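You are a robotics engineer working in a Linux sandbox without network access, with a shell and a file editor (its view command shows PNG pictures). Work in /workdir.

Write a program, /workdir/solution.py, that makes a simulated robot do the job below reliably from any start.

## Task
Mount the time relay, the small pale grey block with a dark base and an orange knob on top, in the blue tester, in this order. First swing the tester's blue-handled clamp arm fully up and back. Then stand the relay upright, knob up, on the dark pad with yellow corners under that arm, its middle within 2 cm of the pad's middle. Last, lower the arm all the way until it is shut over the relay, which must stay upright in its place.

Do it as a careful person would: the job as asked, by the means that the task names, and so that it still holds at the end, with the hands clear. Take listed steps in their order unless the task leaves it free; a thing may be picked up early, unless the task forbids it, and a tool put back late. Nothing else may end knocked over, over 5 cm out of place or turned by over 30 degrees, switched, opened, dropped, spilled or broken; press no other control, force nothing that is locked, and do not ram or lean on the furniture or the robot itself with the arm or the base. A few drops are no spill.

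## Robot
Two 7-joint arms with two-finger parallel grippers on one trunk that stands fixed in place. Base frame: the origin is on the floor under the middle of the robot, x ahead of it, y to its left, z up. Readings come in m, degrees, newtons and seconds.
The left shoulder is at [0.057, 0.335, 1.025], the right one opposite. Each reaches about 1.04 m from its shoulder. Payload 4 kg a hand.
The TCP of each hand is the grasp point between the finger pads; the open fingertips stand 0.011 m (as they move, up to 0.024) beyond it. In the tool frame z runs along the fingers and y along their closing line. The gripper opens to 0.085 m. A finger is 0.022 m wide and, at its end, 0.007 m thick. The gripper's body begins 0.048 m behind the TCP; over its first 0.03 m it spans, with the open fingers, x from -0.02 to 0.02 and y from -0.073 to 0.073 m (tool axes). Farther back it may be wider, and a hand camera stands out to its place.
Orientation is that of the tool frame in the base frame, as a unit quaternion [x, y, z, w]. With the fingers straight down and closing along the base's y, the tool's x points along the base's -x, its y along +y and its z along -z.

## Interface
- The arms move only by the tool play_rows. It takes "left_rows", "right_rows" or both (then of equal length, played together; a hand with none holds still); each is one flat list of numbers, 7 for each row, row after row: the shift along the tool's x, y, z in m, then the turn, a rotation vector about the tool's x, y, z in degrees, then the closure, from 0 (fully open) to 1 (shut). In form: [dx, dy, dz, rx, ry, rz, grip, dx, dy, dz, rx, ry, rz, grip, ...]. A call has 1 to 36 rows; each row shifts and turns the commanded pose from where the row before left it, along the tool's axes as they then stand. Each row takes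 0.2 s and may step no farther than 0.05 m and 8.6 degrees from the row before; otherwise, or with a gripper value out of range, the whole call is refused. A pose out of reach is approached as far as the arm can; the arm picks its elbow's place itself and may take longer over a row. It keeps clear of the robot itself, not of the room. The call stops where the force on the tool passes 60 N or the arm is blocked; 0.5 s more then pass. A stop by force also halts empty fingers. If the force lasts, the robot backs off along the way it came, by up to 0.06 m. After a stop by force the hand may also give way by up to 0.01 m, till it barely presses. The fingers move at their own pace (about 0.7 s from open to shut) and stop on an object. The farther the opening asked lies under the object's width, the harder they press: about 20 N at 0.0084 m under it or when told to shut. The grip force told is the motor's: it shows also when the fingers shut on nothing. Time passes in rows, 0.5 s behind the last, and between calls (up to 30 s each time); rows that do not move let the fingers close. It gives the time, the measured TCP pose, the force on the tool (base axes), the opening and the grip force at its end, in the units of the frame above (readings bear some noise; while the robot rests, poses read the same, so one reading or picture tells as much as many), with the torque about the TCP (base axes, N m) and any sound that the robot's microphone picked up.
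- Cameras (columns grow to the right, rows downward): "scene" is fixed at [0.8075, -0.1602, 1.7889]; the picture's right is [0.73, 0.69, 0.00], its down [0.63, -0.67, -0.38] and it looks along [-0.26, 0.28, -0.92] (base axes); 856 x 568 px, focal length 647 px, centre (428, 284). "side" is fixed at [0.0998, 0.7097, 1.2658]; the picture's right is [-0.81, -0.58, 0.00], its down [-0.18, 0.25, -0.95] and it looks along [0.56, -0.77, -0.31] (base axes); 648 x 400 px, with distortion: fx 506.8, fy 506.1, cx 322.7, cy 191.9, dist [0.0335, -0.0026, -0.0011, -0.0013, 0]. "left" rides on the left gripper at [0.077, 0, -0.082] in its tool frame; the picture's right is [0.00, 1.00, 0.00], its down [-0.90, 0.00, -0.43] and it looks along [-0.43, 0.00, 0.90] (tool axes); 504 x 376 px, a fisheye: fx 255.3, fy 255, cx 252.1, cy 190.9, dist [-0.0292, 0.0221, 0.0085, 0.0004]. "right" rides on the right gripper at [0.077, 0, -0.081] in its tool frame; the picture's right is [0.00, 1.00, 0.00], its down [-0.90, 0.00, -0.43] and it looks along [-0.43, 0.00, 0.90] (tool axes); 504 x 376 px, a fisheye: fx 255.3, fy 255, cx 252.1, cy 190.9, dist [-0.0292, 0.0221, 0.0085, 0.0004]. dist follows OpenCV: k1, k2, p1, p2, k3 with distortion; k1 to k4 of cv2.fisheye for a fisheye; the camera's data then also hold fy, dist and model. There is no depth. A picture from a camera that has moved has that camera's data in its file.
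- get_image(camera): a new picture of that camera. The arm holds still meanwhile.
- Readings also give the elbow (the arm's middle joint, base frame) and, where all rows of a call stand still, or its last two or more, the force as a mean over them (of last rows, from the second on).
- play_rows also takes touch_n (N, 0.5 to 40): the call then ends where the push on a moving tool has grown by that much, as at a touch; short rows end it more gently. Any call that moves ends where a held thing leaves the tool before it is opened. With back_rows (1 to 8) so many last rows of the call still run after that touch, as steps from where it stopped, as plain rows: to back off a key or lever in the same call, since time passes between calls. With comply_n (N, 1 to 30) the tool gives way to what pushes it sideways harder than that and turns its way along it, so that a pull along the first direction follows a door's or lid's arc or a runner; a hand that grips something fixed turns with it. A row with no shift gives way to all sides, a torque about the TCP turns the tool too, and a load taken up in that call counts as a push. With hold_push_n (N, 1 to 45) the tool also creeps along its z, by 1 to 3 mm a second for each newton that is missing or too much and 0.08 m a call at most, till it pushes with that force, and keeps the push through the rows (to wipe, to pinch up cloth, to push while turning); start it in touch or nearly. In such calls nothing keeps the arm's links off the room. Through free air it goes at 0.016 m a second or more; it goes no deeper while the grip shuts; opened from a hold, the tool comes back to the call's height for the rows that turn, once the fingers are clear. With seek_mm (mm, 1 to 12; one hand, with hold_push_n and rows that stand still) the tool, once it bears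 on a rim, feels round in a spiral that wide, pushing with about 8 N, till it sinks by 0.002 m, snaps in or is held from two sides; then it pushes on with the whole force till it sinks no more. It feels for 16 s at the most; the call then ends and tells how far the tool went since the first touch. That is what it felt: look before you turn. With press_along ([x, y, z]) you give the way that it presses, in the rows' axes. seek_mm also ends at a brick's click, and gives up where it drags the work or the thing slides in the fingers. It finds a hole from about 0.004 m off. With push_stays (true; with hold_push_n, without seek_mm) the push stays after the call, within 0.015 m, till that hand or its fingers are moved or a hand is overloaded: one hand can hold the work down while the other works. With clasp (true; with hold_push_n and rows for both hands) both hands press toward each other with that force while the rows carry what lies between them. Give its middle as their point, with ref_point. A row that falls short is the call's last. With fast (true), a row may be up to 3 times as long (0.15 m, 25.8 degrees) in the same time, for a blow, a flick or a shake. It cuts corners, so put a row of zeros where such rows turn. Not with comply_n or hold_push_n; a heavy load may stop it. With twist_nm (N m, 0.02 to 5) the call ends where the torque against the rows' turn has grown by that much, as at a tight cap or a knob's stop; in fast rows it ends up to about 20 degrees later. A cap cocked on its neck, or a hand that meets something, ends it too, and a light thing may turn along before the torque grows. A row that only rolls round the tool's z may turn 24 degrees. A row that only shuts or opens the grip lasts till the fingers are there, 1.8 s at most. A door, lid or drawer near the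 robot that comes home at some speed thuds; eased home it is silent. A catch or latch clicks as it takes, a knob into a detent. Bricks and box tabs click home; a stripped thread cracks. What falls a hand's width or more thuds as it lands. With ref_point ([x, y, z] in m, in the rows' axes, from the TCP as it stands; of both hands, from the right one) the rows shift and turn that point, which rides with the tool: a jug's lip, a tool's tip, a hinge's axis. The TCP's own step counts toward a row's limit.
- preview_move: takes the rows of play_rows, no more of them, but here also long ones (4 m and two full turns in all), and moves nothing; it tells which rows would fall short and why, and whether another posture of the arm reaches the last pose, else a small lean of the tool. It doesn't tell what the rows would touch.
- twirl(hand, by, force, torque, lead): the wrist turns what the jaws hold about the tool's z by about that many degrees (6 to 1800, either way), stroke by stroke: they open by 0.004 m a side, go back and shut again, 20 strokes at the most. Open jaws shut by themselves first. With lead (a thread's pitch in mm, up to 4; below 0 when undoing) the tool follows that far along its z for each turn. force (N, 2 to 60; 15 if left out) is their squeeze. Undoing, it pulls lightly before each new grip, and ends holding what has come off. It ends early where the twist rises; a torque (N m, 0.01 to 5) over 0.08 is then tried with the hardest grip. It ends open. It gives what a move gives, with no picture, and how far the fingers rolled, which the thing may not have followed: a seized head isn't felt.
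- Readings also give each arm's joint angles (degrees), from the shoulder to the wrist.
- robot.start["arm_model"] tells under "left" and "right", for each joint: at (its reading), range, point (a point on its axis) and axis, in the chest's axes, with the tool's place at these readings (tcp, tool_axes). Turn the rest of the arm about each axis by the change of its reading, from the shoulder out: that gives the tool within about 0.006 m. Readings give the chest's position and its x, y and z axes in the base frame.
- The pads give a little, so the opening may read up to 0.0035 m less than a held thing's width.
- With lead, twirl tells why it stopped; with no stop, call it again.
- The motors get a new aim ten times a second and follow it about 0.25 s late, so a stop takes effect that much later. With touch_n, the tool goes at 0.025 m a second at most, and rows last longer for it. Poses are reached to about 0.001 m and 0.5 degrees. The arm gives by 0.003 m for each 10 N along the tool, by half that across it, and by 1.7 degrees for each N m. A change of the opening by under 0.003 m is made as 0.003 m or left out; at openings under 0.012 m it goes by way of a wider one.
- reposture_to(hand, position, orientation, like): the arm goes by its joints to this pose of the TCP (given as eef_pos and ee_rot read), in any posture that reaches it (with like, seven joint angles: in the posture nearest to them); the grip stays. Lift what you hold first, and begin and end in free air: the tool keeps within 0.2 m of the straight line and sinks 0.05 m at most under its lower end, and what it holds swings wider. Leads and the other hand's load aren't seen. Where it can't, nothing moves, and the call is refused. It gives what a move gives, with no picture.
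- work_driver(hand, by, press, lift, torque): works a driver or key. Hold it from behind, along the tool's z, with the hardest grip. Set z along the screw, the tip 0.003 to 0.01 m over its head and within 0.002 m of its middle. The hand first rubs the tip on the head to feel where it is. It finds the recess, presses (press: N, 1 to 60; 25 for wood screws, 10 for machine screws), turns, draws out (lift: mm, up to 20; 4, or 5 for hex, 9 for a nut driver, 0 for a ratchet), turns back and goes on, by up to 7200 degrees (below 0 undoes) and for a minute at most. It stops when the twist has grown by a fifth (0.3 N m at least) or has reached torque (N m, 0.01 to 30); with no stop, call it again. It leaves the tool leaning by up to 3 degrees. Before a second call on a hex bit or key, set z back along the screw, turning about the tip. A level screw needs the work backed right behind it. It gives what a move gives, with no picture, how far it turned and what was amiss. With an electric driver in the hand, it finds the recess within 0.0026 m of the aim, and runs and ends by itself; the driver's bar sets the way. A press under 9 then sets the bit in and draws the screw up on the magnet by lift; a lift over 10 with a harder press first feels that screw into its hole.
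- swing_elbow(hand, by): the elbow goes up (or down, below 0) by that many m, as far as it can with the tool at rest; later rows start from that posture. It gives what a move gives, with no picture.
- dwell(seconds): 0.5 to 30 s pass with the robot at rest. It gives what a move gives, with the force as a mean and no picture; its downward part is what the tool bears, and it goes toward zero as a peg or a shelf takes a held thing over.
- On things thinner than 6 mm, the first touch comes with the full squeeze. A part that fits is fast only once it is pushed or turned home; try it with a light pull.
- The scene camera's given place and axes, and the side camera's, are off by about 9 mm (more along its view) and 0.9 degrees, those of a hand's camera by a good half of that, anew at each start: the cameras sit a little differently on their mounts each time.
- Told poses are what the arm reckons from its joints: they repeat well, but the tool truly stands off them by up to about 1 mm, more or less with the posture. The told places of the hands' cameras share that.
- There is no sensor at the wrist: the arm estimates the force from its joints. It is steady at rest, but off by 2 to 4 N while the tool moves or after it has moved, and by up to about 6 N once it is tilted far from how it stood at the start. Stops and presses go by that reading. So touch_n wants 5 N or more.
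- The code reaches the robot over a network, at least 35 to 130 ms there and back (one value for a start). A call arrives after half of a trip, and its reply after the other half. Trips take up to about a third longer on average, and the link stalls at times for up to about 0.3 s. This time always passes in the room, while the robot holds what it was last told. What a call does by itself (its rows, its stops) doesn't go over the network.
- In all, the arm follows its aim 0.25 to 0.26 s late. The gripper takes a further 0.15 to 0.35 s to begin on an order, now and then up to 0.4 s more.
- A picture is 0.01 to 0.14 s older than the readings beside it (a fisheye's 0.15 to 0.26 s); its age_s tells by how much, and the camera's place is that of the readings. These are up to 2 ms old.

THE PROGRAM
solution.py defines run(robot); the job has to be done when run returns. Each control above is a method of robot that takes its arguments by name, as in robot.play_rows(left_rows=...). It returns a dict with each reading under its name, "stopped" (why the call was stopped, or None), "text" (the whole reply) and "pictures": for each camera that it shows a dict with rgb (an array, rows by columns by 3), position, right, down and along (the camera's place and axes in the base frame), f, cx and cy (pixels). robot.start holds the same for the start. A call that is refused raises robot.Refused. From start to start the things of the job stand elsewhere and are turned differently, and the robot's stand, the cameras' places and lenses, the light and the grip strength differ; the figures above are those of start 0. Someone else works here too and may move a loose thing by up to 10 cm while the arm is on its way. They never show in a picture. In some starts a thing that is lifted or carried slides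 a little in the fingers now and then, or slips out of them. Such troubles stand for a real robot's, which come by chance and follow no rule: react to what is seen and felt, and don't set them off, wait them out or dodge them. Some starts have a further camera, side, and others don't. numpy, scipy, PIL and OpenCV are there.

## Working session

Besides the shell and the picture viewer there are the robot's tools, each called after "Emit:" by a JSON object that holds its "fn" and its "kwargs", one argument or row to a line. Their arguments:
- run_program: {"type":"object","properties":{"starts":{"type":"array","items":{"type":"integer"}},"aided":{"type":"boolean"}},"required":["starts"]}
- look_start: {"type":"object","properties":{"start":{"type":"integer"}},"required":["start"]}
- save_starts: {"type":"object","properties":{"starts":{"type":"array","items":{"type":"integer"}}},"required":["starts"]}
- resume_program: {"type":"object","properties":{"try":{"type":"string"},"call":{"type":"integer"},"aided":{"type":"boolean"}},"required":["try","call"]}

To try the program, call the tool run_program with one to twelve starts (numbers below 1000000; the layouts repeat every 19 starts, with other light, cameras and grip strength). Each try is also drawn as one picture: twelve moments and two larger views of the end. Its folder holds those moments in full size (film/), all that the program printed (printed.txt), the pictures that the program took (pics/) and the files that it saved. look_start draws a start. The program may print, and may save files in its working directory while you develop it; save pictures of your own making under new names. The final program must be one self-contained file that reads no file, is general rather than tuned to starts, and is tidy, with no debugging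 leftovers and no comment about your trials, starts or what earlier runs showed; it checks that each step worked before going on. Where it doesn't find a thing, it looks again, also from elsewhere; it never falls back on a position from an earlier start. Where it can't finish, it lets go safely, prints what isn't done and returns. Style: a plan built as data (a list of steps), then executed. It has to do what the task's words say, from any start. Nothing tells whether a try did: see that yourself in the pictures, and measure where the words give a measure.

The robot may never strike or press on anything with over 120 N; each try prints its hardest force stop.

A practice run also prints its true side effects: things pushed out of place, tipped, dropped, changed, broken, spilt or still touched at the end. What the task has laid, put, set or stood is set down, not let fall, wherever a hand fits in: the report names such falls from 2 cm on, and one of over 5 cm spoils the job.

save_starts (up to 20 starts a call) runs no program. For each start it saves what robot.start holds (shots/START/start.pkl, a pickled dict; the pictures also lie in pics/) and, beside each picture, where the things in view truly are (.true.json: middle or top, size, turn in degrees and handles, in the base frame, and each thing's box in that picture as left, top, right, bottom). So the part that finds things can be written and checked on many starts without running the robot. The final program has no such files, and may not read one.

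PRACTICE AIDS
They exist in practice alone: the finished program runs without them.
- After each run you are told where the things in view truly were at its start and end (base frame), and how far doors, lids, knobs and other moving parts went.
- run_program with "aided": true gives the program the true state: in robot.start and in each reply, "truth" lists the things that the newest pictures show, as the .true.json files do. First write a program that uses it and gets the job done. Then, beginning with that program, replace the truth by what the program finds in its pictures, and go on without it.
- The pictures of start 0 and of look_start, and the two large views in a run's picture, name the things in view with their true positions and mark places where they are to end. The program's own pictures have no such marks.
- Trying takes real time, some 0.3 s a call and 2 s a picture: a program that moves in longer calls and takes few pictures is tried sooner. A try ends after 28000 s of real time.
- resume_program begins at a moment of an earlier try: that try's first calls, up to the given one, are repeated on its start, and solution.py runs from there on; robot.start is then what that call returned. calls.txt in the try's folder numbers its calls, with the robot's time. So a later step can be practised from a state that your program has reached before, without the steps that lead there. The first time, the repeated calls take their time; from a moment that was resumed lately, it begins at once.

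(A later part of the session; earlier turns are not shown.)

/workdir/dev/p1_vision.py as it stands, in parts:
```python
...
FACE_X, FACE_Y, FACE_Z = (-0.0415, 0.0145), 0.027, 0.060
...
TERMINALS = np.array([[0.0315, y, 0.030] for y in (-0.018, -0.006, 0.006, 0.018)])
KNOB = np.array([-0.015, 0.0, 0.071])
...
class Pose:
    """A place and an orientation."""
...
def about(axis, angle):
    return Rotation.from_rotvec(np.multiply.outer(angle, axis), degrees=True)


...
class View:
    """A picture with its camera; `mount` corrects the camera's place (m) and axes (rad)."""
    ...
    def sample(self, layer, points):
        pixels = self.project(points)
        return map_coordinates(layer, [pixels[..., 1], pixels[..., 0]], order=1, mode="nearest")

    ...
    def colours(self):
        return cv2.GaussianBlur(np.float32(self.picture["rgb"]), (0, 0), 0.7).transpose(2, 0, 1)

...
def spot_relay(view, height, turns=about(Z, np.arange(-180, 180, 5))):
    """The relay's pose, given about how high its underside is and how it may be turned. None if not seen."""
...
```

```bash
cd /workdir; ls runs; ls runs/010_start1; cat runs/010_start1/log.txt | cut -c1-220
```

```text
002_start3
003_start3
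004_start3
005_start1
005_start10
005_start3
005_start7
006_start1
006_start20
008_start1
009_start1
010_start1
010_start3
calls.txt
film
film.png
log.txt
pics
printed.txt
shots.pkl
solution.py
    > spot_tester P[0.8957, -0.074, 0.7656] yaw -3.0 tilt 0.0 0.8409924507141113
1 park_idle_arm play 5.4 l [0.402, 0.466, 1.1943] F [-3.0, -1.3, 1.8] g 0.085 0.1 J [-70, 33, -98, 69, 35, 112, 166] ez 1.38   -0.0 [0.784, 0.157, 0.82] -95.0 0
2 measure_tester repo 12.7 r [0.753, -0.0912, 1.0322] F [-0.4, 1.1, -0.5] g 0.085 0.1 J [4, 37, -34, 90, -86, -32, 88] ez 1.36   -0.0 [0.784, 0.157, 0.82] -95.0 0
4 measure_tester IMG 0 right -0.0 [0.784, 0.157, 0.82] -95.0 0
    > spot_tester P[0.8996, -0.0627, 0.7926] yaw -3.0 tilt 0.0 0.8784363865852356
5 measure_tester play 15.2 r [0.7952, -0.0659, 0.9566] F [0.3, 0.8, -0.6] g 0.085 0.1 J [10, 50, -34, 75, -98, -39, 100] ez 1.3   -0.0 [0.784, 0.157, 0.82] -95.0 0
7 measure_tester IMG 1 right -0.0 [0.784, 0.157, 0.82] -95.0 0
    > spot_tester P[0.8949, -0.0651, 0.8003] yaw 1.5 tilt 0.0 0.885994017124176
    > pad_marks [0, 1, 2, 3]
    > adjust P[0.8995, -0.0621, 0.7987] yaw 0.2 tilt 0.0  [-0.0, -0.0, -0.0, 0.0035, 0.0003, -0.0001] 0.2493
8 measure_tester play 19.6 r [0.7695, -0.15, 0.9447] F [-2.0, 2.0, -1.3] g 0.085 0.2 J [-32, 62, -60, 94, -18, -5, 90] ez 1.23   -0.0 [0.784, 0.157, 0.82] -95.0 0
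10 measure_tester IMG 2 right -0.0 [0.784, 0.157, 0.82] -95.0 0
    > pad_marks [0, 1, 2, 3]
    > adjust P[0.9, -0.0599, 0.7995] yaw 0.2 tilt 0.0  [-0.0021, -0.0002, -0.0007, 0.0061, -0.0001, -0.0011] 0.1758
11 measure_tester play 24.3 r [0.7913, -0.1341, 0.9438] F [-0.4, 1.3, -0.6] g 0.085 0.2 J [-17, 60, -65, 86, -74, -41, 53] ez 1.24   -0.0 [0.784, 0.157, 0.82] -95.0 0
13 measure_tester IMG 3 right -0.0 [0.784, 0.157, 0.82] -95.0 0
    > pad_marks [0, 1, 2, 3]
    > adjust P[0.8996, -0.0605, 0.8028] yaw 0.2 tilt 0.0  [-0.0016, -0.0005, -0.0037, 0.0086, 0.0007, -0.0006] 0.259
14 measure_tester play 27.5 r [0.739, -0.0755, 0.9295] F [-0.9, 1.8, -1.0] g 0.085 0.1 J [0, 58, -49, 104, -38, -64, 53] ez 1.25   -0.0 [0.784, 0.157, 0.82] -95.0 0
16 measure_tester IMG 4 right -0.0 [0.784, 0.157, 0.82] -95.0 0
    > pad_marks [0, 1, 2, 3]
    > adjust P[0.8997, -0.0604, 0.8027] yaw 0.2 tilt 0.0  [-0.0016, 0.0001, -0.0033, 0.0106, 0.0007, -0.0007] 0.2354
    > clamp_angle 0.5
17 free_catch play 30.4 r [0.8748, -0.0039, 0.9083] F [0.9, 2.7, -1.7] g 0.085 0.1 J [24, 77, -39, 50, -55, -67, 86] ez 1.13   -0.0 [0.784, 0.157, 0.82] -95.0 0
18 free_catch play 31.9 r [0.9396, -0.0214, 0.8883] F [-0.9, 0.9, -1.3] g 0.085 0.1 J [25, 85, -38, 30, -58, -57, 96] ez 1.07   -0.0 [0.784, 0.157, 0.82] -95.0 0
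19 free_catch play 34.5 r [0.9398, -0.0372, 0.9299] F [-2.5, 2.3, -2.0] g 0.085 0.3 J [12, 75, -48, 49, -55, -47, 65] ez 1.14   22.7 [0.784, 0.157, 0.82] -95.0 0
20 free_catch play 37.0 r [0.8754, -0.0297, 0.9556] F [0.7, 1.4, -1.5] g 0.085 0.3 J [14, 68, -46, 62, -55, -60, 66] ez 1.19   23.4 [0.784, 0.157, 0.82] -95.0 0
21 free_catch play 38.3 r [0.8097, -0.0823, 0.9789] F [0.1, 1.9, -1.3] g 0.085 0.2 J [-4, 58, -46, 95, -27, -53, 52] ez 1.25   23.4 [0.784, 0.157, 0.82] -95.0 0
23 free_catch IMG 5 right 23.4 [0.784, 0.157, 0.82] -95.0 0
    > clamp_angle 23.5
24 open_clamp play 41.4 r [0.8701, -0.0374, 0.9773] F [-1.3, 3.0, -1.5] g 0.0511 0.2 J [4, 58, -29, 80, -12, -33, 78] ez 1.25   23.4 [0.784, 0.157, 0.82] -95.0 0
25 open_clamp play 43.5 r [0.9341, -0.0153, 0.9614] F [-1.1, 2.8, 0.0] g 0.0511 0.1 J [8, 66, -27, 62, -14, -23, 81] ez 1.2   23.4 [0.784, 0.157, 0.82] -95.0 0
26 open_clamp play 45.1 r [0.9341, -0.0165, 0.9616] F [-2.4, 2.9, -0.2] g 0.0175 17.9 J [8, 66, -27, 62, -14, -23, 81] ez 1.2   23.4 [0.784, 0.157, 0.82] -95.0 0
27 open_clamp play 46.5 r [0.9338, -0.0162, 0.961] F [-1.4, 1.7, -0.6] g 0.0222 0.0 J [8, 66, -27, 63, -13, -23, 81] ez 1.2   23.4 [0.784, 0.157, 0.82] -95.0 0
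28 open_clamp play 51.8 r [0.9345, -0.1382, 1.0138] F [-0.8, 2.6, -0.8] g 0.0222 0.1 J [-14, 66, -53, 70, -18, -20, 56] ez 1.2   80.0 [0.784, 0.157, 0.82] -95.0 0
29 open_clamp play 53.7 r [0.9346, -0.1392, 1.0141] F [-0.9, 3.1, -1.6] g 0.0503 0.0 J [-14, 66, -53, 70, -18, -20, 56] ez 1.2   80.0 [0.784, 0.157, 0.82] -95.0 0
30 open_clamp play 55.1 r [0.8704, -0.1629, 1.0307] F [-1.0, 1.2, -1.2] g 0.0503 0.1 J [-23, 61, -58, 86, -16, -27, 54] ez 1.23   80.0 [0.784, 0.157, 0.82] -95.0 0
31 open_clamp play 56.3 r [0.8094, -0.0831, 0.9789] F [-0.4, 2.0, -1.2] g 0.0503 0.1 J [-6, 60, -51, 95, -27, -54, 56] ez 1.24   80.0 [0.784, 0.157, 0.82] -95.0 0
33 open_clamp IMG 6 right 80.0 [0.784, 0.157, 0.82] -95.0 0
    > clamp_angle 80.125
35 find_relay IMG 7 right 80.0 [0.784, 0.157, 0.82] -95.0 0
    > spot_relay P[0.7836, 0.1523, 0.7945] yaw -5.2 tilt 0.3 (0.63, 0.97)
36 find_relay play 60.9 r [0.7838, 0.1578, 0.9593] F [-0.3, 1.0, -1.6] g 0.085 0.0 J [34, 71, -55, 33, -82, -67, 109] ez 1.16   80.0 [0.784, 0.157, 0.82] -95.0 0
38 find_relay IMG 8 right 80.0 [0.784, 0.157, 0.82] -95.0 0
    > spot_relay P[0.7828, 0.157, 0.7945] yaw -5.1 tilt 1.4 (1.01, 1.0)
39 grip_relay play 63.2 r [0.7496, 0.161, 0.9069] F [-2.7, 1.6, -1.5] g 0.0725 0.1 J [36, 73, -52, 40, -80, -70, 95] ez 1.15   80.0 [0.784, 0.157, 0.82] -95.0 0
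41 grip_relay IMG 9 right 80.0 [0.784, 0.157, 0.82] -95.0 0
    > spot_relay P[0.7824, 0.1572, 0.7931] yaw -5.3 tilt 0.9 (1.02, 0.97)
42 grip_relay play 67.8 r [0.7615, 0.1588, 0.8434] F [-0.8, 0.7, -1.3] g 0.0725 0.1 J [36, 78, -49, 39, -78, -66, 92] ez 1.11   80.0 [0.784, 0.157, 0.82] -95.0 0
44 grip_relay IMG 10 right 80.0 [0.784, 0.157, 0.82] -95.0 0
    > spot_relay P[0.7827, 0.1571, 0.7913] yaw -4.8 tilt 1.1 (0.96, 0.97)
45 grip_relay play 70.7 r [0.761, 0.1595, 0.8437] F [-0.9, 1.8, -1.9] g 0.0562 30.0 J [36, 78, -49, 39, -78, -66, 92] ez 1.12   80.0 [0.784, 0.158, 0.82] -95.0 0
46 carry_relay play 72.2 r [0.7614, 0.1598, 0.8707] F [0.4, 0.6, -3.3] g 0.0562 30.0 J [36, 76, -50, 38, -79, -67, 94] ez 1.13   80.0 [0.784, 0.158, 0.847] -95.0 0
48 carry_relay IMG 11 right 80.0 [0.784, 0.158, 0.847] -95.0 0
    > spot_relay P[0.7831, 0.1577, 0.8178] yaw -4.9 tilt 0.9 (0.86, 0.83)
49 carry_relay play 75.3 r [0.7781, 0.07, 0.8842] F [0.1, 2.5, 1.8] g 0.025 29.6 J [21, 69, -50, 61, -74, -62, 85] ez 1.18  stopped in row 6 (right hand): the held thing left the tool; the commanded pose is now the measu
50 let_go play 76.8 r [0.778, 0.0704, 0.8811] F [0.3, 0.5, -1.6] g 0.0725 0.5 J [21, 69, -50, 61, -74, -62, 85] ez 1.18   80.0 [0.786, 0.105, 0.824] -85.0 9
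51 let_go play 78.4 r [0.7233, 0.0724, 0.9251] F [-0.7, 1.3, -1.4] g 0.0722 0.2 J [22, 62, -51, 71, -77, -66, 80] ez 1.23   80.0 [0.783, 0.112, 0.82] -83.0 0
53 find_relay IMG 12 right 80.0 [0.783, 0.112, 0.82] -83.0 0
    > spot_relay P[0.7802, 0.1101, 0.7943] yaw 7.7 tilt 1.4 (0.77, 0.83)
54 find_relay play 80.8 r [0.7731, 0.1108, 0.9555] F [-0.3, 0.4, -1.4] g 0.085 0.1 J [27, 66, -53, 44, -90, -66, 108] ez 1.2   80.0 [0.783, 0.112, 0.82] -83.0 0
56 find_relay IMG 13 right 80.0 [0.783, 0.112, 0.82] -83.0 0
    > spot_relay P[0.782, 0.1112, 0.7945] yaw 7.3 tilt 1.4 (0.95, 1.0)
57 grip_relay play 83.3 r [0.7477, 0.1072, 0.9031] F [-0.4, 0.4, 0.0] g 0.0722 0.1 J [22, 66, -53, 59, -87, -59, 102] ez 1.2   80.0 [0.783, 0.112, 0.82] -83.0 0
59 grip_relay IMG 14 right 80.0 [0.783, 0.112, 0.82] -83.0 0
    > spot_relay P[0.7813, 0.1115, 0.7941] yaw 7.6 tilt 1.3 (1.0, 1.0)
60 grip_relay play 87.8 r [0.7625, 0.1092, 0.842] F [-0.7, 0.9, -0.7] g 0.0722 0.2 J [22, 71, -50, 58, -83, -54, 100] ez 1.17   80.0 [0.783, 0.112, 0.82] -83.0 0
62 grip_relay IMG 15 right 80.0 [0.783, 0.112, 0.82] -83.0 0
    > spot_relay P[0.7824, 0.1113, 0.7913] yaw 7.6 tilt 0.7 (0.94, 0.97)
63 grip_relay play 90.9 r [0.7621, 0.109, 0.8422] F [-1.8, 0.8, -0.5] g 0.0562 29.2 J [22, 71, -50, 58, -83, -54, 100] ez 1.17   80.0 [0.783, 0.112, 0.82] -82.0 0
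64 carry_relay play 92.4 r [0.762, 0.1091, 0.8689] F [-1.1, 1.6, -3.9] g 0.0562 29.6 J [22, 69, -51, 57, -86, -56, 102] ez 1.18   80.0 [0.783, 0.112, 0.847] -82.0 0
66 carry_relay IMG 16 right 80.0 [0.783, 0.112, 0.847] -82.0 0
    > spot_relay P[0.7823, 0.1117, 0.8181] yaw 7.7 tilt 0.8 (0.87, 0.94)
67 carry_relay play 95.9 r [0.804, -0.0604, 0.8681] F [-0.3, 0.5, -3.5] g 0.0562 29.8 J [5, 64, -50, 72, -81, -50, 95] ez 1.21   80.0 [0.826, -0.06, 0.846] -90.0 1
69 carry_relay IMG 17 right 80.0 [0.826, -0.06, 0.846] -90.0 1
    > spot_relay P[0.831, -0.0588, 0.8183] yaw 1.0 tilt 6.5 (0.75, 0.97)
70 carry_relay play 98.6 r [0.8792, -0.0591, 0.8682] F [-0.6, -0.3, -3.5] g 0.0562 29.7 J [11, 74, -55, 39, -96, -57, 128] ez 1.15   80.0 [0.898, -0.06, 0.844] -90.0 5
72 set_relay_down IMG 18 right 80.0 [0.898, -0.06, 0.845] -90.0 5
    > spot_relay P[0.896, -0.0606, 0.8156] yaw -0.1 tilt 4.7 (0.7, 0.75)
73 set_relay_down play 100.5 r [0.8798, -0.0607, 0.8679] F [-0.2, -0.6, -2.3] g 0.0562 29.3 J [8, 72, -52, 48, -91, -51, 117] ez 1.16   80.0 [0.901, -0.061, 0.845] -90.0 1
74 set_relay_down play 103.1 r [0.8801, -0.0605, 0.8543] F [0.4, -0.5, 3.6] g 0.0562 29.4 J [8, 72, -51, 49, -89, -49, 114] ez 1.16   80.0 [0.901, -0.06, 0.832] -90.0 0
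75 set_relay_down play 105.1 r [0.88, -0.0605, 0.8542] F [-1.2, -0.9, -1.1] g 0.0725 0.1 J [8, 72, -51, 49, -89, -49, 114] ez 1.16   80.0 [0.901, -0.06, 0.832] -90.0 0
76 set_relay_down play 106.5 r [0.839, -0.0599, 0.8933] F [-0.6, -0.3, -2.1] g 0.0725 0.1 J [7, 66, -51, 59, -90, -53, 110] ez 1.2   80.0 [0.901, -0.06, 0.832] -90.0 0
77 check_relay play 107.5 r [0.8498, -0.0602, 0.9501] F [-0.1, 0.2, -2.3] g 0.0725 0.1 J [6, 63, -53, 56, -93, -54, 114] ez 1.22   80.0 [0.901, -0.06, 0.832] -90.0 0
79 check_relay IMG 19 right 80.0 [0.901, -0.06, 0.832] -90.0 0
    > spot_relay P[0.8977, -0.0639, 0.8101] yaw -0.8 tilt 3.6 (0.95, 0.83)
80 shut_clamp play 110.7 r [0.8711, -0.1613, 1.0304] F [-0.5, 0.6, -0.6] g 0.0511 0.0 J [-26, 70, -73, 85, -27, -32, 78] ez 1.18   80.0 [0.901, -0.06, 0.832] -90.0 0
81 shut_clamp play 112.2 r [0.9354, -0.1375, 1.0134] F [-0.5, 2.0, -1.3] g 0.0511 0.1 J [-18, 73, -69, 69, -30, -24, 83] ez 1.15   80.0 [0.901, -0.06, 0.832] -90.0 0
82 shut_clamp play 113.8 r [0.9356, -0.1381, 1.0135] F [-0.8, 1.1, -1.5] g 0.0175 17.3 J [-18, 73, -68, 69, -30, -25, 83] ez 1.15   79.7 [0.901, -0.06, 0.832] -90.0 0
83 shut_clamp play 114.9 r [0.9356, -0.1381, 1.0135] F [-0.6, 1.1, -1.2] g 0.0222 0.1 J [-18, 73, -69, 69, -30, -24, 82] ez 1.15   79.7 [0.901, -0.06, 0.832] -90.0 0
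84 shut_clamp play 120.5 r [0.9347, 0.0113, 0.9085] F [0.2, 1.3, -0.5] g 0.0222 0.3 J [8, 74, -36, 59, -15, -28, 115] ez 1.14 click  0.0 [0.901, -0.06, 0.832] -90.0 0
85 shut_clamp play 121.9 r [0.9347, 0.0113, 0.9084] F [0.6, 2.3, -1.2] g 0.0503 0.1 J [8, 74, -36, 59, -15, -28, 115] ez 1.14   0.0 [0.901, -0.06, 0.832] -90.0 0
86 shut_clamp play 123.2 r [0.8701, -0.0127, 0.9261] F [0.2, 3.4, -0.3] g 0.0503 0.0 J [2, 67, -39, 78, -12, -38, 111] ez 1.19   0.0 [0.901, -0.06, 0.832] -90.0 0
87 shut_clamp play 125.6 r [0.8107, -0.0825, 0.9783] F [-0.2, 2.3, -2.0] g 0.0503 0.2 J [-11, 70, -67, 95, -26, -61, 72] ez 1.18   0.0 [0.901, -0.06, 0.832] -90.0 0
89 shut_clamp IMG 20 right 0.0 [0.901, -0.06, 0.832] -90.0 0
    > clamp_angle 0.375
90 check_relay play 128.6 r [0.8501, -0.06, 0.9499] F [-0.5, -0.4, -0.6] g 0.0503 0.1 J [3, 72, -79, 56, -71, -68, 116] ez 1.16   0.0 [0.901, -0.06, 0.832] -90.0 0
92 check_relay IMG 21 right 0.0 [0.901, -0.06, 0.832] -90.0 0
    > spot_relay P[0.9055, -0.0604, 0.8076] yaw 0.2 tilt 5.3 (1.01, 1.0)
93 withdraw play 131.1 r [0.7794, -0.0597, 1.0704] F [0.4, 2.0, -2.1] g 0.0503 0.0 J [1, 60, -84, 62, -79, -78, 116] ez 1.24   0.0 [0.901, -0.06, 0.832] -90.0 0
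```

View /workdir/runs/010_start1/film.png

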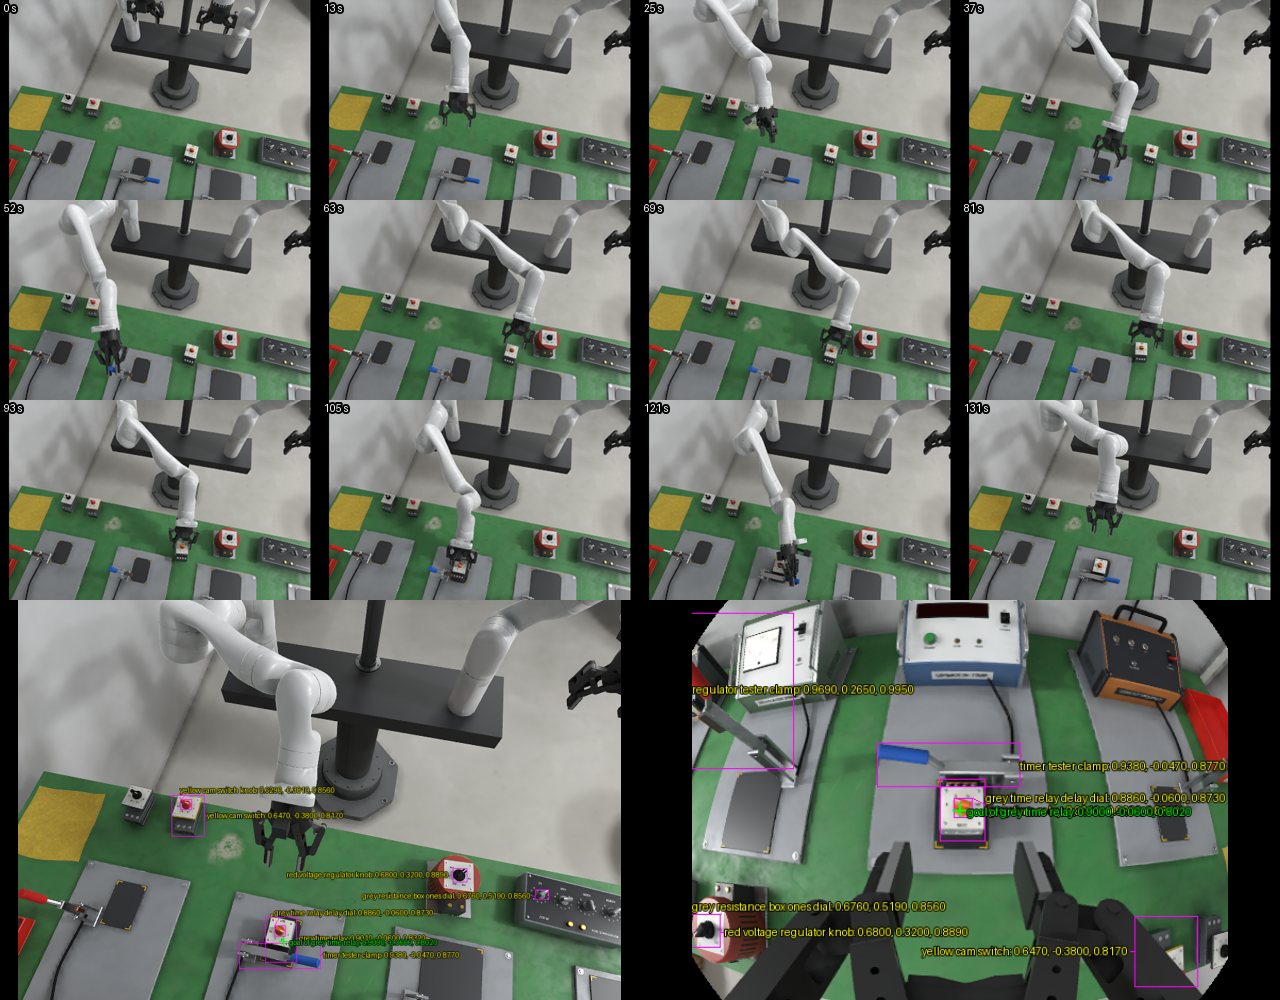

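```bash
cd /workdir; cat runs/010_start3/log.txt | cut -c1-200 | grep -v "measure_tester"; cat dev/sheet.py; cat runs/010_start1/printed.txt
```

```text
    > spot_tester P[0.8853, 0.0346, 0.789] yaw -4.5 tilt 0.0 0.5939465165138245
1 park_idle_arm play 3.0 r [0.3978, -0.464, 1.1953] F [-0.6, 0.7, -1.1] g 0.0851 0.1 J [-73, 24, -86, 69, 26, 107, 175] ez 1.41   -0.0 [0.716, -0.044, 0.82] -95.0 0
    > spot_tester P[0.9053, 0.0375, 0.8008] yaw 1.5 tilt 0.0 0.824756383895874
    > spot_tester P[0.903, 0.0376, 0.8014] yaw -3.0 tilt 0.0 0.8575990796089172
    > pad_marks [0, 1, 2, 3]
    > adjust P[0.9033, 0.0384, 0.8081] yaw 0.3 tilt 0.0  [0.0, -0.0, 0.0, 0.0042, -0.0005, 0.0002] 0.2953
    > pad_marks [0, 1, 2, 3]
    > adjust P[0.902, 0.039, 0.8079] yaw 0.3 tilt 0.0  [-0.0007, 0.0008, 0.0001, 0.0026, -0.0002, -0.0001] 0.2225
    > pad_marks [0, 1, 2, 3]
    > adjust P[0.9025, 0.0376, 0.803] yaw 0.2 tilt 0.0  [0.0002, 0.0023, 0.0043, 0.0022, 0.0023, 0.0013] 0.2134
    > pad_marks [0, 1, 2, 3]
    > adjust P[0.9025, 0.0375, 0.8031] yaw 0.2 tilt 0.0  [0.0001, 0.0025, 0.0047, 0.0028, 0.0023, 0.0012] 0.2467
    > clamp_angle 0.75
17 free_catch play 27.1 l [0.879, 0.0949, 0.9099] F [-1.0, -1.5, -0.1] g 0.0851 0.2 J [19, 59, 4, 83, -2, -36, -20] ez 1.24   -0.0 [0.716, -0.044, 0.82] -95.0 0
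18 free_catch play 28.6 l [0.9442, 0.0773, 0.891] F [-1.2, -1.9, -1.2] g 0.0851 0.1 J [18, 67, 4, 65, -2, -26, -20] ez 1.19   -0.0 [0.716, -0.044, 0.82] -95.0 0
19 free_catch play 31.2 l [0.9441, 0.0608, 0.9316] F [-0.3, 0.8, -0.7] g 0.0851 0.1 J [39, 68, 41, 57, -17, -1, -5] ez 1.18   23.5 [0.716, -0.044, 0.82] -95.0 0
20 free_catch play 32.9 l [0.8788, 0.0677, 0.9579] F [-0.5, -1.4, 1.8] g 0.0851 0.1 J [38, 56, 29, 78, -14, -16, -5] ez 1.26   23.5 [0.716, -0.044, 0.82] -95.0 0
21 free_catch play 34.0 l [0.8121, 0.06, 0.9829] F [-0.5, -0.7, 1.0] g 0.0851 0.0 J [41, 50, 25, 94, -15, -33, -9] ez 1.3   23.5 [0.716, -0.044, 0.82] -95.0 0
23 free_catch IMG 5 left 23.5 [0.716, -0.044, 0.82] -95.0 0
    > clamp_angle 23.625
24 open_clamp play 37.2 l [0.8731, 0.1076, 0.9801] F [-1.1, -1.4, 0.0] g 0.0512 0.2 J [8, 52, -9, 85, 9, -33, -49] ez 1.28   23.5 [0.716, -0.044, 0.82] -95.0 0
25 open_clamp play 38.7 l [0.9373, 0.0848, 0.9627] F [-0.6, -0.5, 1.0] g 0.0512 0.0 J [9, 61, -9, 68, 9, -24, -49] ez 1.23   23.5 [0.716, -0.044, 0.82] -95.0 0
26 open_clamp play 40.2 l [0.9371, 0.0849, 0.9638] F [-1.1, -0.9, 1.0] g 0.0168 18.6 J [9, 61, -10, 68, 9, -24, -49] ez 1.23   23.7 [0.716, -0.044, 0.82] -95.0 0
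27 open_clamp play 41.4 l [0.9373, 0.0852, 0.9626] F [-0.5, 0.8, 0.6] g 0.0215 0.1 J [9, 61, -9, 68, 9, -24, -49] ez 1.23   23.5 [0.716, -0.044, 0.82] -95.0 0
28 open_clamp play 45.9 l [0.9378, -0.0386, 1.0153] F [-0.9, -0.7, 0.7] g 0.0215 0.0 J [32, 62, 21, 55, 11, -11, -22] ez 1.22   80.0 [0.716, -0.044, 0.82] -95.0 0
29 open_clamp play 47.1 l [0.9379, -0.0385, 1.0156] F [-0.9, -0.6, -0.1] g 0.0505 0.1 J [32, 62, 21, 55, 11, -11, -22] ez 1.22   80.0 [0.716, -0.044, 0.82] -95.0 0
30 open_clamp play 48.4 l [0.8737, -0.0154, 1.0328] F [0.8, 0.4, -0.2] g 0.0505 0.1 J [38, 53, 26, 75, 10, -21, -22] ez 1.28   80.0 [0.716, -0.044, 0.82] -95.0 0
31 open_clamp play 49.5 l [0.8128, 0.0602, 0.9826] F [0.3, -0.9, 1.9] g 0.0505 0.0 J [46, 52, 34, 94, -9, -32, -21] ez 1.28   80.0 [0.716, -0.044, 0.82] -95.0 0
33 open_clamp IMG 6 left 80.0 [0.716, -0.044, 0.82] -95.0 0
    > clamp_angle 80.625
35 find_relay IMG 7 left 80.0 [0.716, -0.044, 0.82] -95.0 0
    > spot_relay None
36 find_relay IMG 8 scene 80.0 [0.716, -0.044, 0.82] -95.0 0
    > spot_relay P[0.7012, -0.0421, 0.8105] yaw -5.5 tilt 1.8 (0.87, 0.92)
37 find_relay play 54.5 l [0.6934, -0.0455, 0.9619] F [0.1, 1.1, 0.5] g 0.0851 0.0 J [67, 49, 49, 78, -14, 27, -33] ez 1.3   80.0 [0.716, -0.044, 0.82] -95.0 0
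39 find_relay IMG 9 left 80.0 [0.716, -0.044, 0.82] -95.0 0
    > spot_relay P[0.7166, -0.0468, 0.7936] yaw -4.9 tilt 1.4 (1.01, 1.0)
40 grip_relay play 57.7 l [0.6841, -0.0429, 0.9057] F [-0.1, 1.1, -0.5] g 0.0723 0.0 J [63, 49, 40, 85, -14, 16, -27] ez 1.3   80.0 [0.716, -0.044, 0.82] -95.0 0
42 grip_relay IMG 10 left 80.0 [0.716, -0.044, 0.82] -95.0 0
    > spot_relay P[0.7165, -0.0467, 0.7921] yaw -4.9 tilt 0.8 (1.02, 1.0)
43 grip_relay play 62.3 l [0.6977, -0.0453, 0.8435] F [-0.5, 0.2, -0.1] g 0.0723 0.0 J [61, 56, 38, 84, -16, 10, -28] ez 1.26   80.0 [0.716, -0.044, 0.82] -95.0 0
45 grip_relay IMG 11 left 80.0 [0.716, -0.044, 0.82] -95.0 0
    > spot_relay P[0.7167, -0.0471, 0.79] yaw -4.8 tilt 0.7 (0.89, 0.92)
46 grip_relay play 65.0 l [0.6981, -0.0454, 0.8445] F [1.4, -1.0, 3.8] g 0.0561 33.6 J [61, 56, 38, 84, -16, 11, -28] ez 1.25   80.0 [0.717, -0.046, 0.82] -95.0 0
47 carry_relay play 66.5 l [0.6976, -0.0453, 0.8731] F [0.3, -0.3, -2.0] g 0.0561 33.7 J [61, 54, 39, 83, -15, 14, -28] ez 1.27   80.0 [0.716, -0.045, 0.849] -95.0 0
49 carry_relay IMG 12 left 80.0 [0.716, -0.045, 0.848] -95.0 0
    > spot_relay P[0.7168, -0.0484, 0.8182] yaw -4.5 tilt 0.7 (0.85, 0.92)
50 carry_relay play 69.6 l [0.8092, 0.0382, 0.8735] F [-0.4, -0.8, -2.5] g 0.0561 33.7 J [44, 58, 34, 70, -15, 18, -23] ez 1.25   80.0 [0.828, 0.039, 0.849] -90.0 1
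52 carry_relay IMG 13 left 80.0 [0.827, 0.04, 0.849] -90.0 1
    > spot_relay P[0.8345, 0.0377, 0.8207] yaw 0.8 tilt 6.4 (0.74, 1.0)
53 carry_relay play 72.3 l [0.8847, 0.0394, 0.8748] F [0.5, -1.1, -1.1] g 0.0561 33.6 J [32, 68, 30, 36, -16, 43, -21] ez 1.18   80.0 [0.901, 0.04, 0.848] -90.0 6
55 set_relay_down IMG 14 left 80.0 [0.901, 0.04, 0.848] -90.0 6
    > spot_relay P[0.8988, 0.0371, 0.8173] yaw 0.0 tilt 6.7 (0.71, 0.72)
56 set_relay_down play 75.0 l [0.8843, 0.0396, 0.8751] F [1.2, -0.5, -3.5] g 0.0561 33.3 J [37, 66, 35, 48, -18, 30, -22] ez 1.19   80.0 [0.903, 0.041, 0.851] -90.0 1
57 set_relay_down play 78.3 l [0.8836, 0.0393, 0.8568] F [-0.4, 0.4, 2.3] g 0.0561 33.6 J [37, 68, 34, 49, -18, 28, -22] ez 1.18   80.0 [0.902, 0.041, 0.832] -90.0 1
58 set_relay_down play 79.4 l [0.8838, 0.0393, 0.8557] F [1.1, 0.0, -1.3] g 0.0723 0.1 J [37, 68, 34, 49, -18, 28, -22] ez 1.18   80.0 [0.902, 0.04, 0.832] -90.0 0
59 set_relay_down play 80.9 l [0.8416, 0.0384, 0.8984] F [0.6, -0.3, 0.4] g 0.0723 0.0 J [42, 60, 35, 60, -16, 25, -21] ez 1.24   80.0 [0.902, 0.04, 0.832] -90.0 0
60 check_relay play 82.0 l [0.8545, 0.0375, 0.9543] F [0.7, 3.1, 0.3] g 0.0723 0.1 J [40, 58, 36, 53, -15, 34, -21] ez 1.25   80.0 [0.902, 0.04, 0.832] -90.0 0
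62 check_relay IMG 15 left 80.0 [0.902, 0.04, 0.832] -90.0 0
    > spot_relay P[0.9027, 0.0384, 0.8061] yaw 0.4 tilt 0.6 (0.97, 0.94)
63 shut_clamp play 84.8 l [0.8747, -0.015, 1.0329] F [0.6, 0.3, 0.5] g 0.0512 0.0 J [31, 51, 12, 74, -3, -20, 1] ez 1.29   80.0 [0.902, 0.04, 0.832] -90.0 0
64 shut_clamp play 86.2 l [0.9385, -0.0382, 1.0156] F [-1.9, -1.6, 0.4] g 0.0512 0.1 J [29, 62, 12, 54, -3, -11, 0] ez 1.22   80.0 [0.902, 0.04, 0.832] -90.0 0
65 shut_clamp play 87.9 l [0.9386, -0.0395, 1.0156] F [-0.2, -2.1, 0.0] g 0.0175 19.2 J [29, 62, 12, 54, -3, -11, 0] ez 1.23   79.9 [0.902, 0.04, 0.832] -90.0 0
66 shut_clamp play 89.3 l [0.9385, -0.0381, 1.0156] F [-1.4, -1.1, -1.2] g 0.0224 0.2 J [28, 61, 12, 55, -3, -11, 0] ez 1.23   79.9 [0.902, 0.04, 0.832] -90.0 0
67 shut_clamp play 94.9 l [0.9379, 0.1114, 0.9111] F [-0.3, -0.9, 0.9] g 0.0224 0.1 J [-6, 72, -39, 68, 2, -27, -39] ez 1.16 click  0.0 [0.902, 0.04, 0.832] -90.0 0
68 shut_clamp play 96.2 l [0.9379, 0.1113, 0.9111] F [-0.1, -0.8, 1.1] g 0.0505 0.0 J [-6, 72, -39, 68, 2, -27, -39] ez 1.16   0.0 [0.902, 0.04, 0.832] -90.0 0
69 shut_clamp play 97.6 l [0.8739, 0.1338, 0.9281] F [-0.9, 0.1, 1.0] g 0.0505 0.0 J [-12, 65, -41, 86, 2, -36, -39] ez 1.21   0.0 [0.902, 0.04, 0.832] -90.0 0
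70 shut_clamp play 100.2 l [0.8131, 0.0596, 0.9827] F [-1.4, 0.0, -0.3] g 0.0505 0.1 J [26, 48, 2, 94, -25, -38, 15] ez 1.31   0.0 [0.902, 0.04, 0.832] -90.0 0
72 shut_clamp IMG 16 left 0.0 [0.902, 0.04, 0.832] -90.0 0
    > clamp_angle 0.5
73 check_relay play 103.7 l [0.8535, 0.0367, 0.9537] F [0.0, -0.3, 0.6] g 0.0505 0.1 J [49, 66, 68, 54, -58, 43, -1] ez 1.19   0.0 [0.902, 0.04, 0.832] -90.0 0
75 check_relay IMG 17 left 0.0 [0.902, 0.04, 0.832] -90.0 0
    > spot_relay P[0.907, 0.0372, 0.8063] yaw 0.3 tilt 4.3 (1.04, 1.0)
76 withdraw play 106.3 l [0.7824, 0.0373, 1.0735] F [-0.6, -0.4, 1.9] g 0.0505 0.1 J [58, 53, 73, 61, -49, 50, -2] ez 1.27   0.0 [0.902, 0.04, 0.832] -90.0 0
import pickle,cv2,numpy as np,sys
S=pickle.load(open(sys.argv[1]+'/shots.pkl','rb'));idx=[int(i) for i in sys.argv[2].split(',')]
t=[]
for i in idx:
    p=list(S[i]['pictures'].values())[0];m=cv2.resize(p['rgb'][...,::-1],(504,376));cv2.putText(m,f"{i} {S[i].get('tag','')}",(200,360),0,.6,(0,255,255),2);t.append(m)
while len(t)%3:t.append(0*m)
cv2.imwrite('/tmp/v.png',np.vstack([np.hstack(t[k:k+3]) for k in range(0,len(t),3)]))
Could not carry the relay to the pad: stopped in row 6 (right hand): the held thing left the tool; the commanded pose is now the measured one
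The relay stands on the pad and the clamp is shut.
```

```bash
cd /workdir; python3 dev/sheet.py runs/010_start3 9,11,12,13,14,17
```

```text
(no output)
```

View /tmp/v.png

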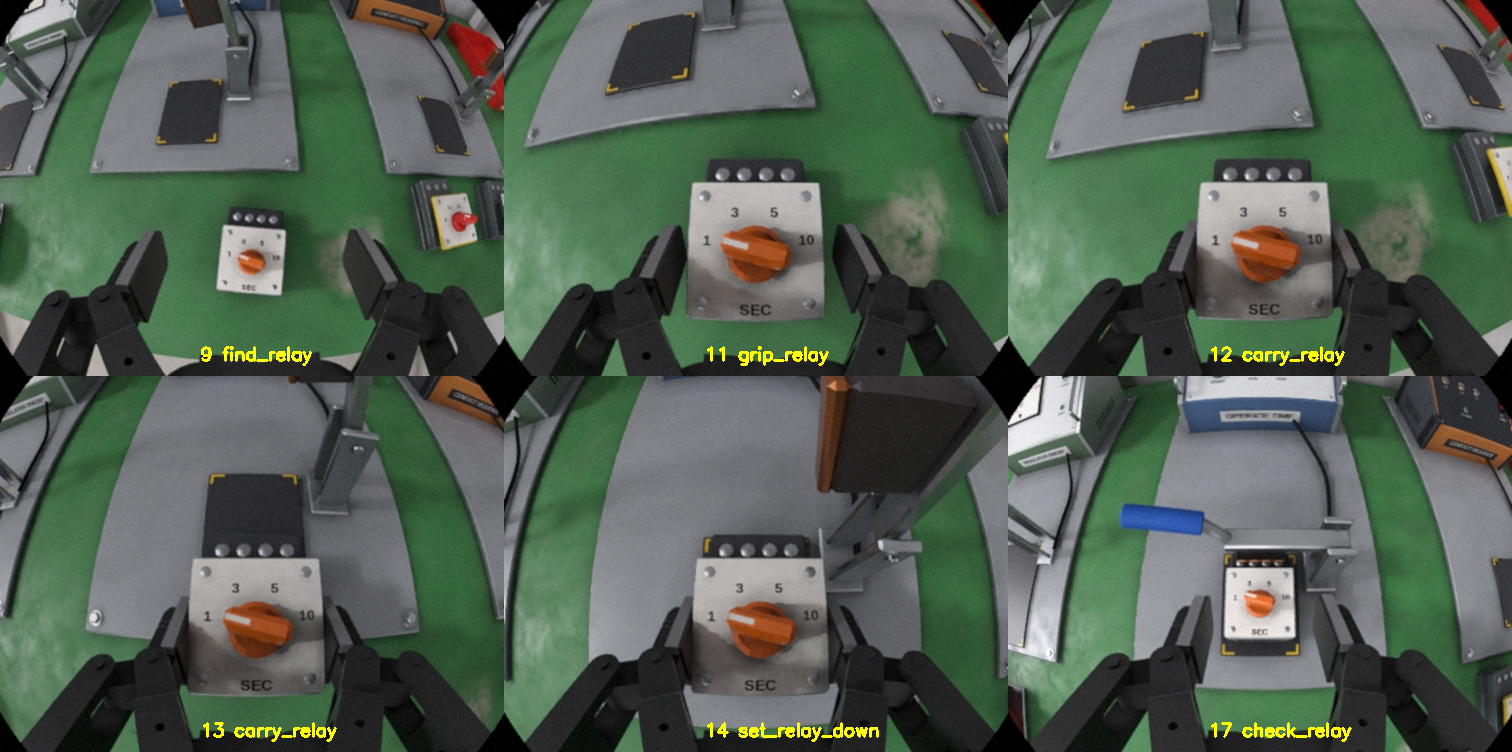

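```bash
cd /workdir; cat > dev/t_term.py <<'EOF'
import sys,pickle,re,numpy as np,cv2
sys.path.insert(0,'/workdir/dev'); sys.dont_write_bytecode=True
from p1_vision import *
def mount_of(run):
    l=[x for x in open(run+'/log.txt') if '> adjust' in x][-1]
    return np.array(eval(re.findall(r'\[[^\]]*\]',l)[1]))
tiles=[]
for run,idx in (('runs/010_start3',(9,10,11)),('runs/010_start1',(8,9,10))):
    S=pickle.load(open(run+'/shots.pkl','rb')); m=mount_of(run)
    for i in idx:
        v=View(list(S[i]['pictures'].values())[0],m)
        r=spot_relay(v,0.79)
        r=Pose(r(KNOB*[1,1,0]+[0,0,FACE_Z]),about(Z,r.yaw))*Pose(-(KNOB*[1,1,0]+[0,0,FACE_Z]))
        row=[]
        for z in (0.030,):
            g=np.mgrid[0.05:0.01:-0.0001,0.035:-0.035:-0.0001].transpose(1,2,0)
            P=np.dstack([g,np.full(g.shape[:2],z)])
            im=np.dstack([v.sample(c,r(P)) for c in v.colours[::-1]]).clip(0,255).astype(np.uint8).copy()
            for t in TERMINALS:
                cv2.circle(im,(int((0.035-t[1])/1e-4),int((0.05-t[0])/1e-4)),38,(0,255,0),1)
            tiles.append(im[:400,:700])
cv2.imwrite('/tmp/v.png',np.hstack([np.vstack(tiles[:3]),np.vstack(tiles[3:])]))
EOF
python3 dev/t_term.py
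```

```text
(no output)
```

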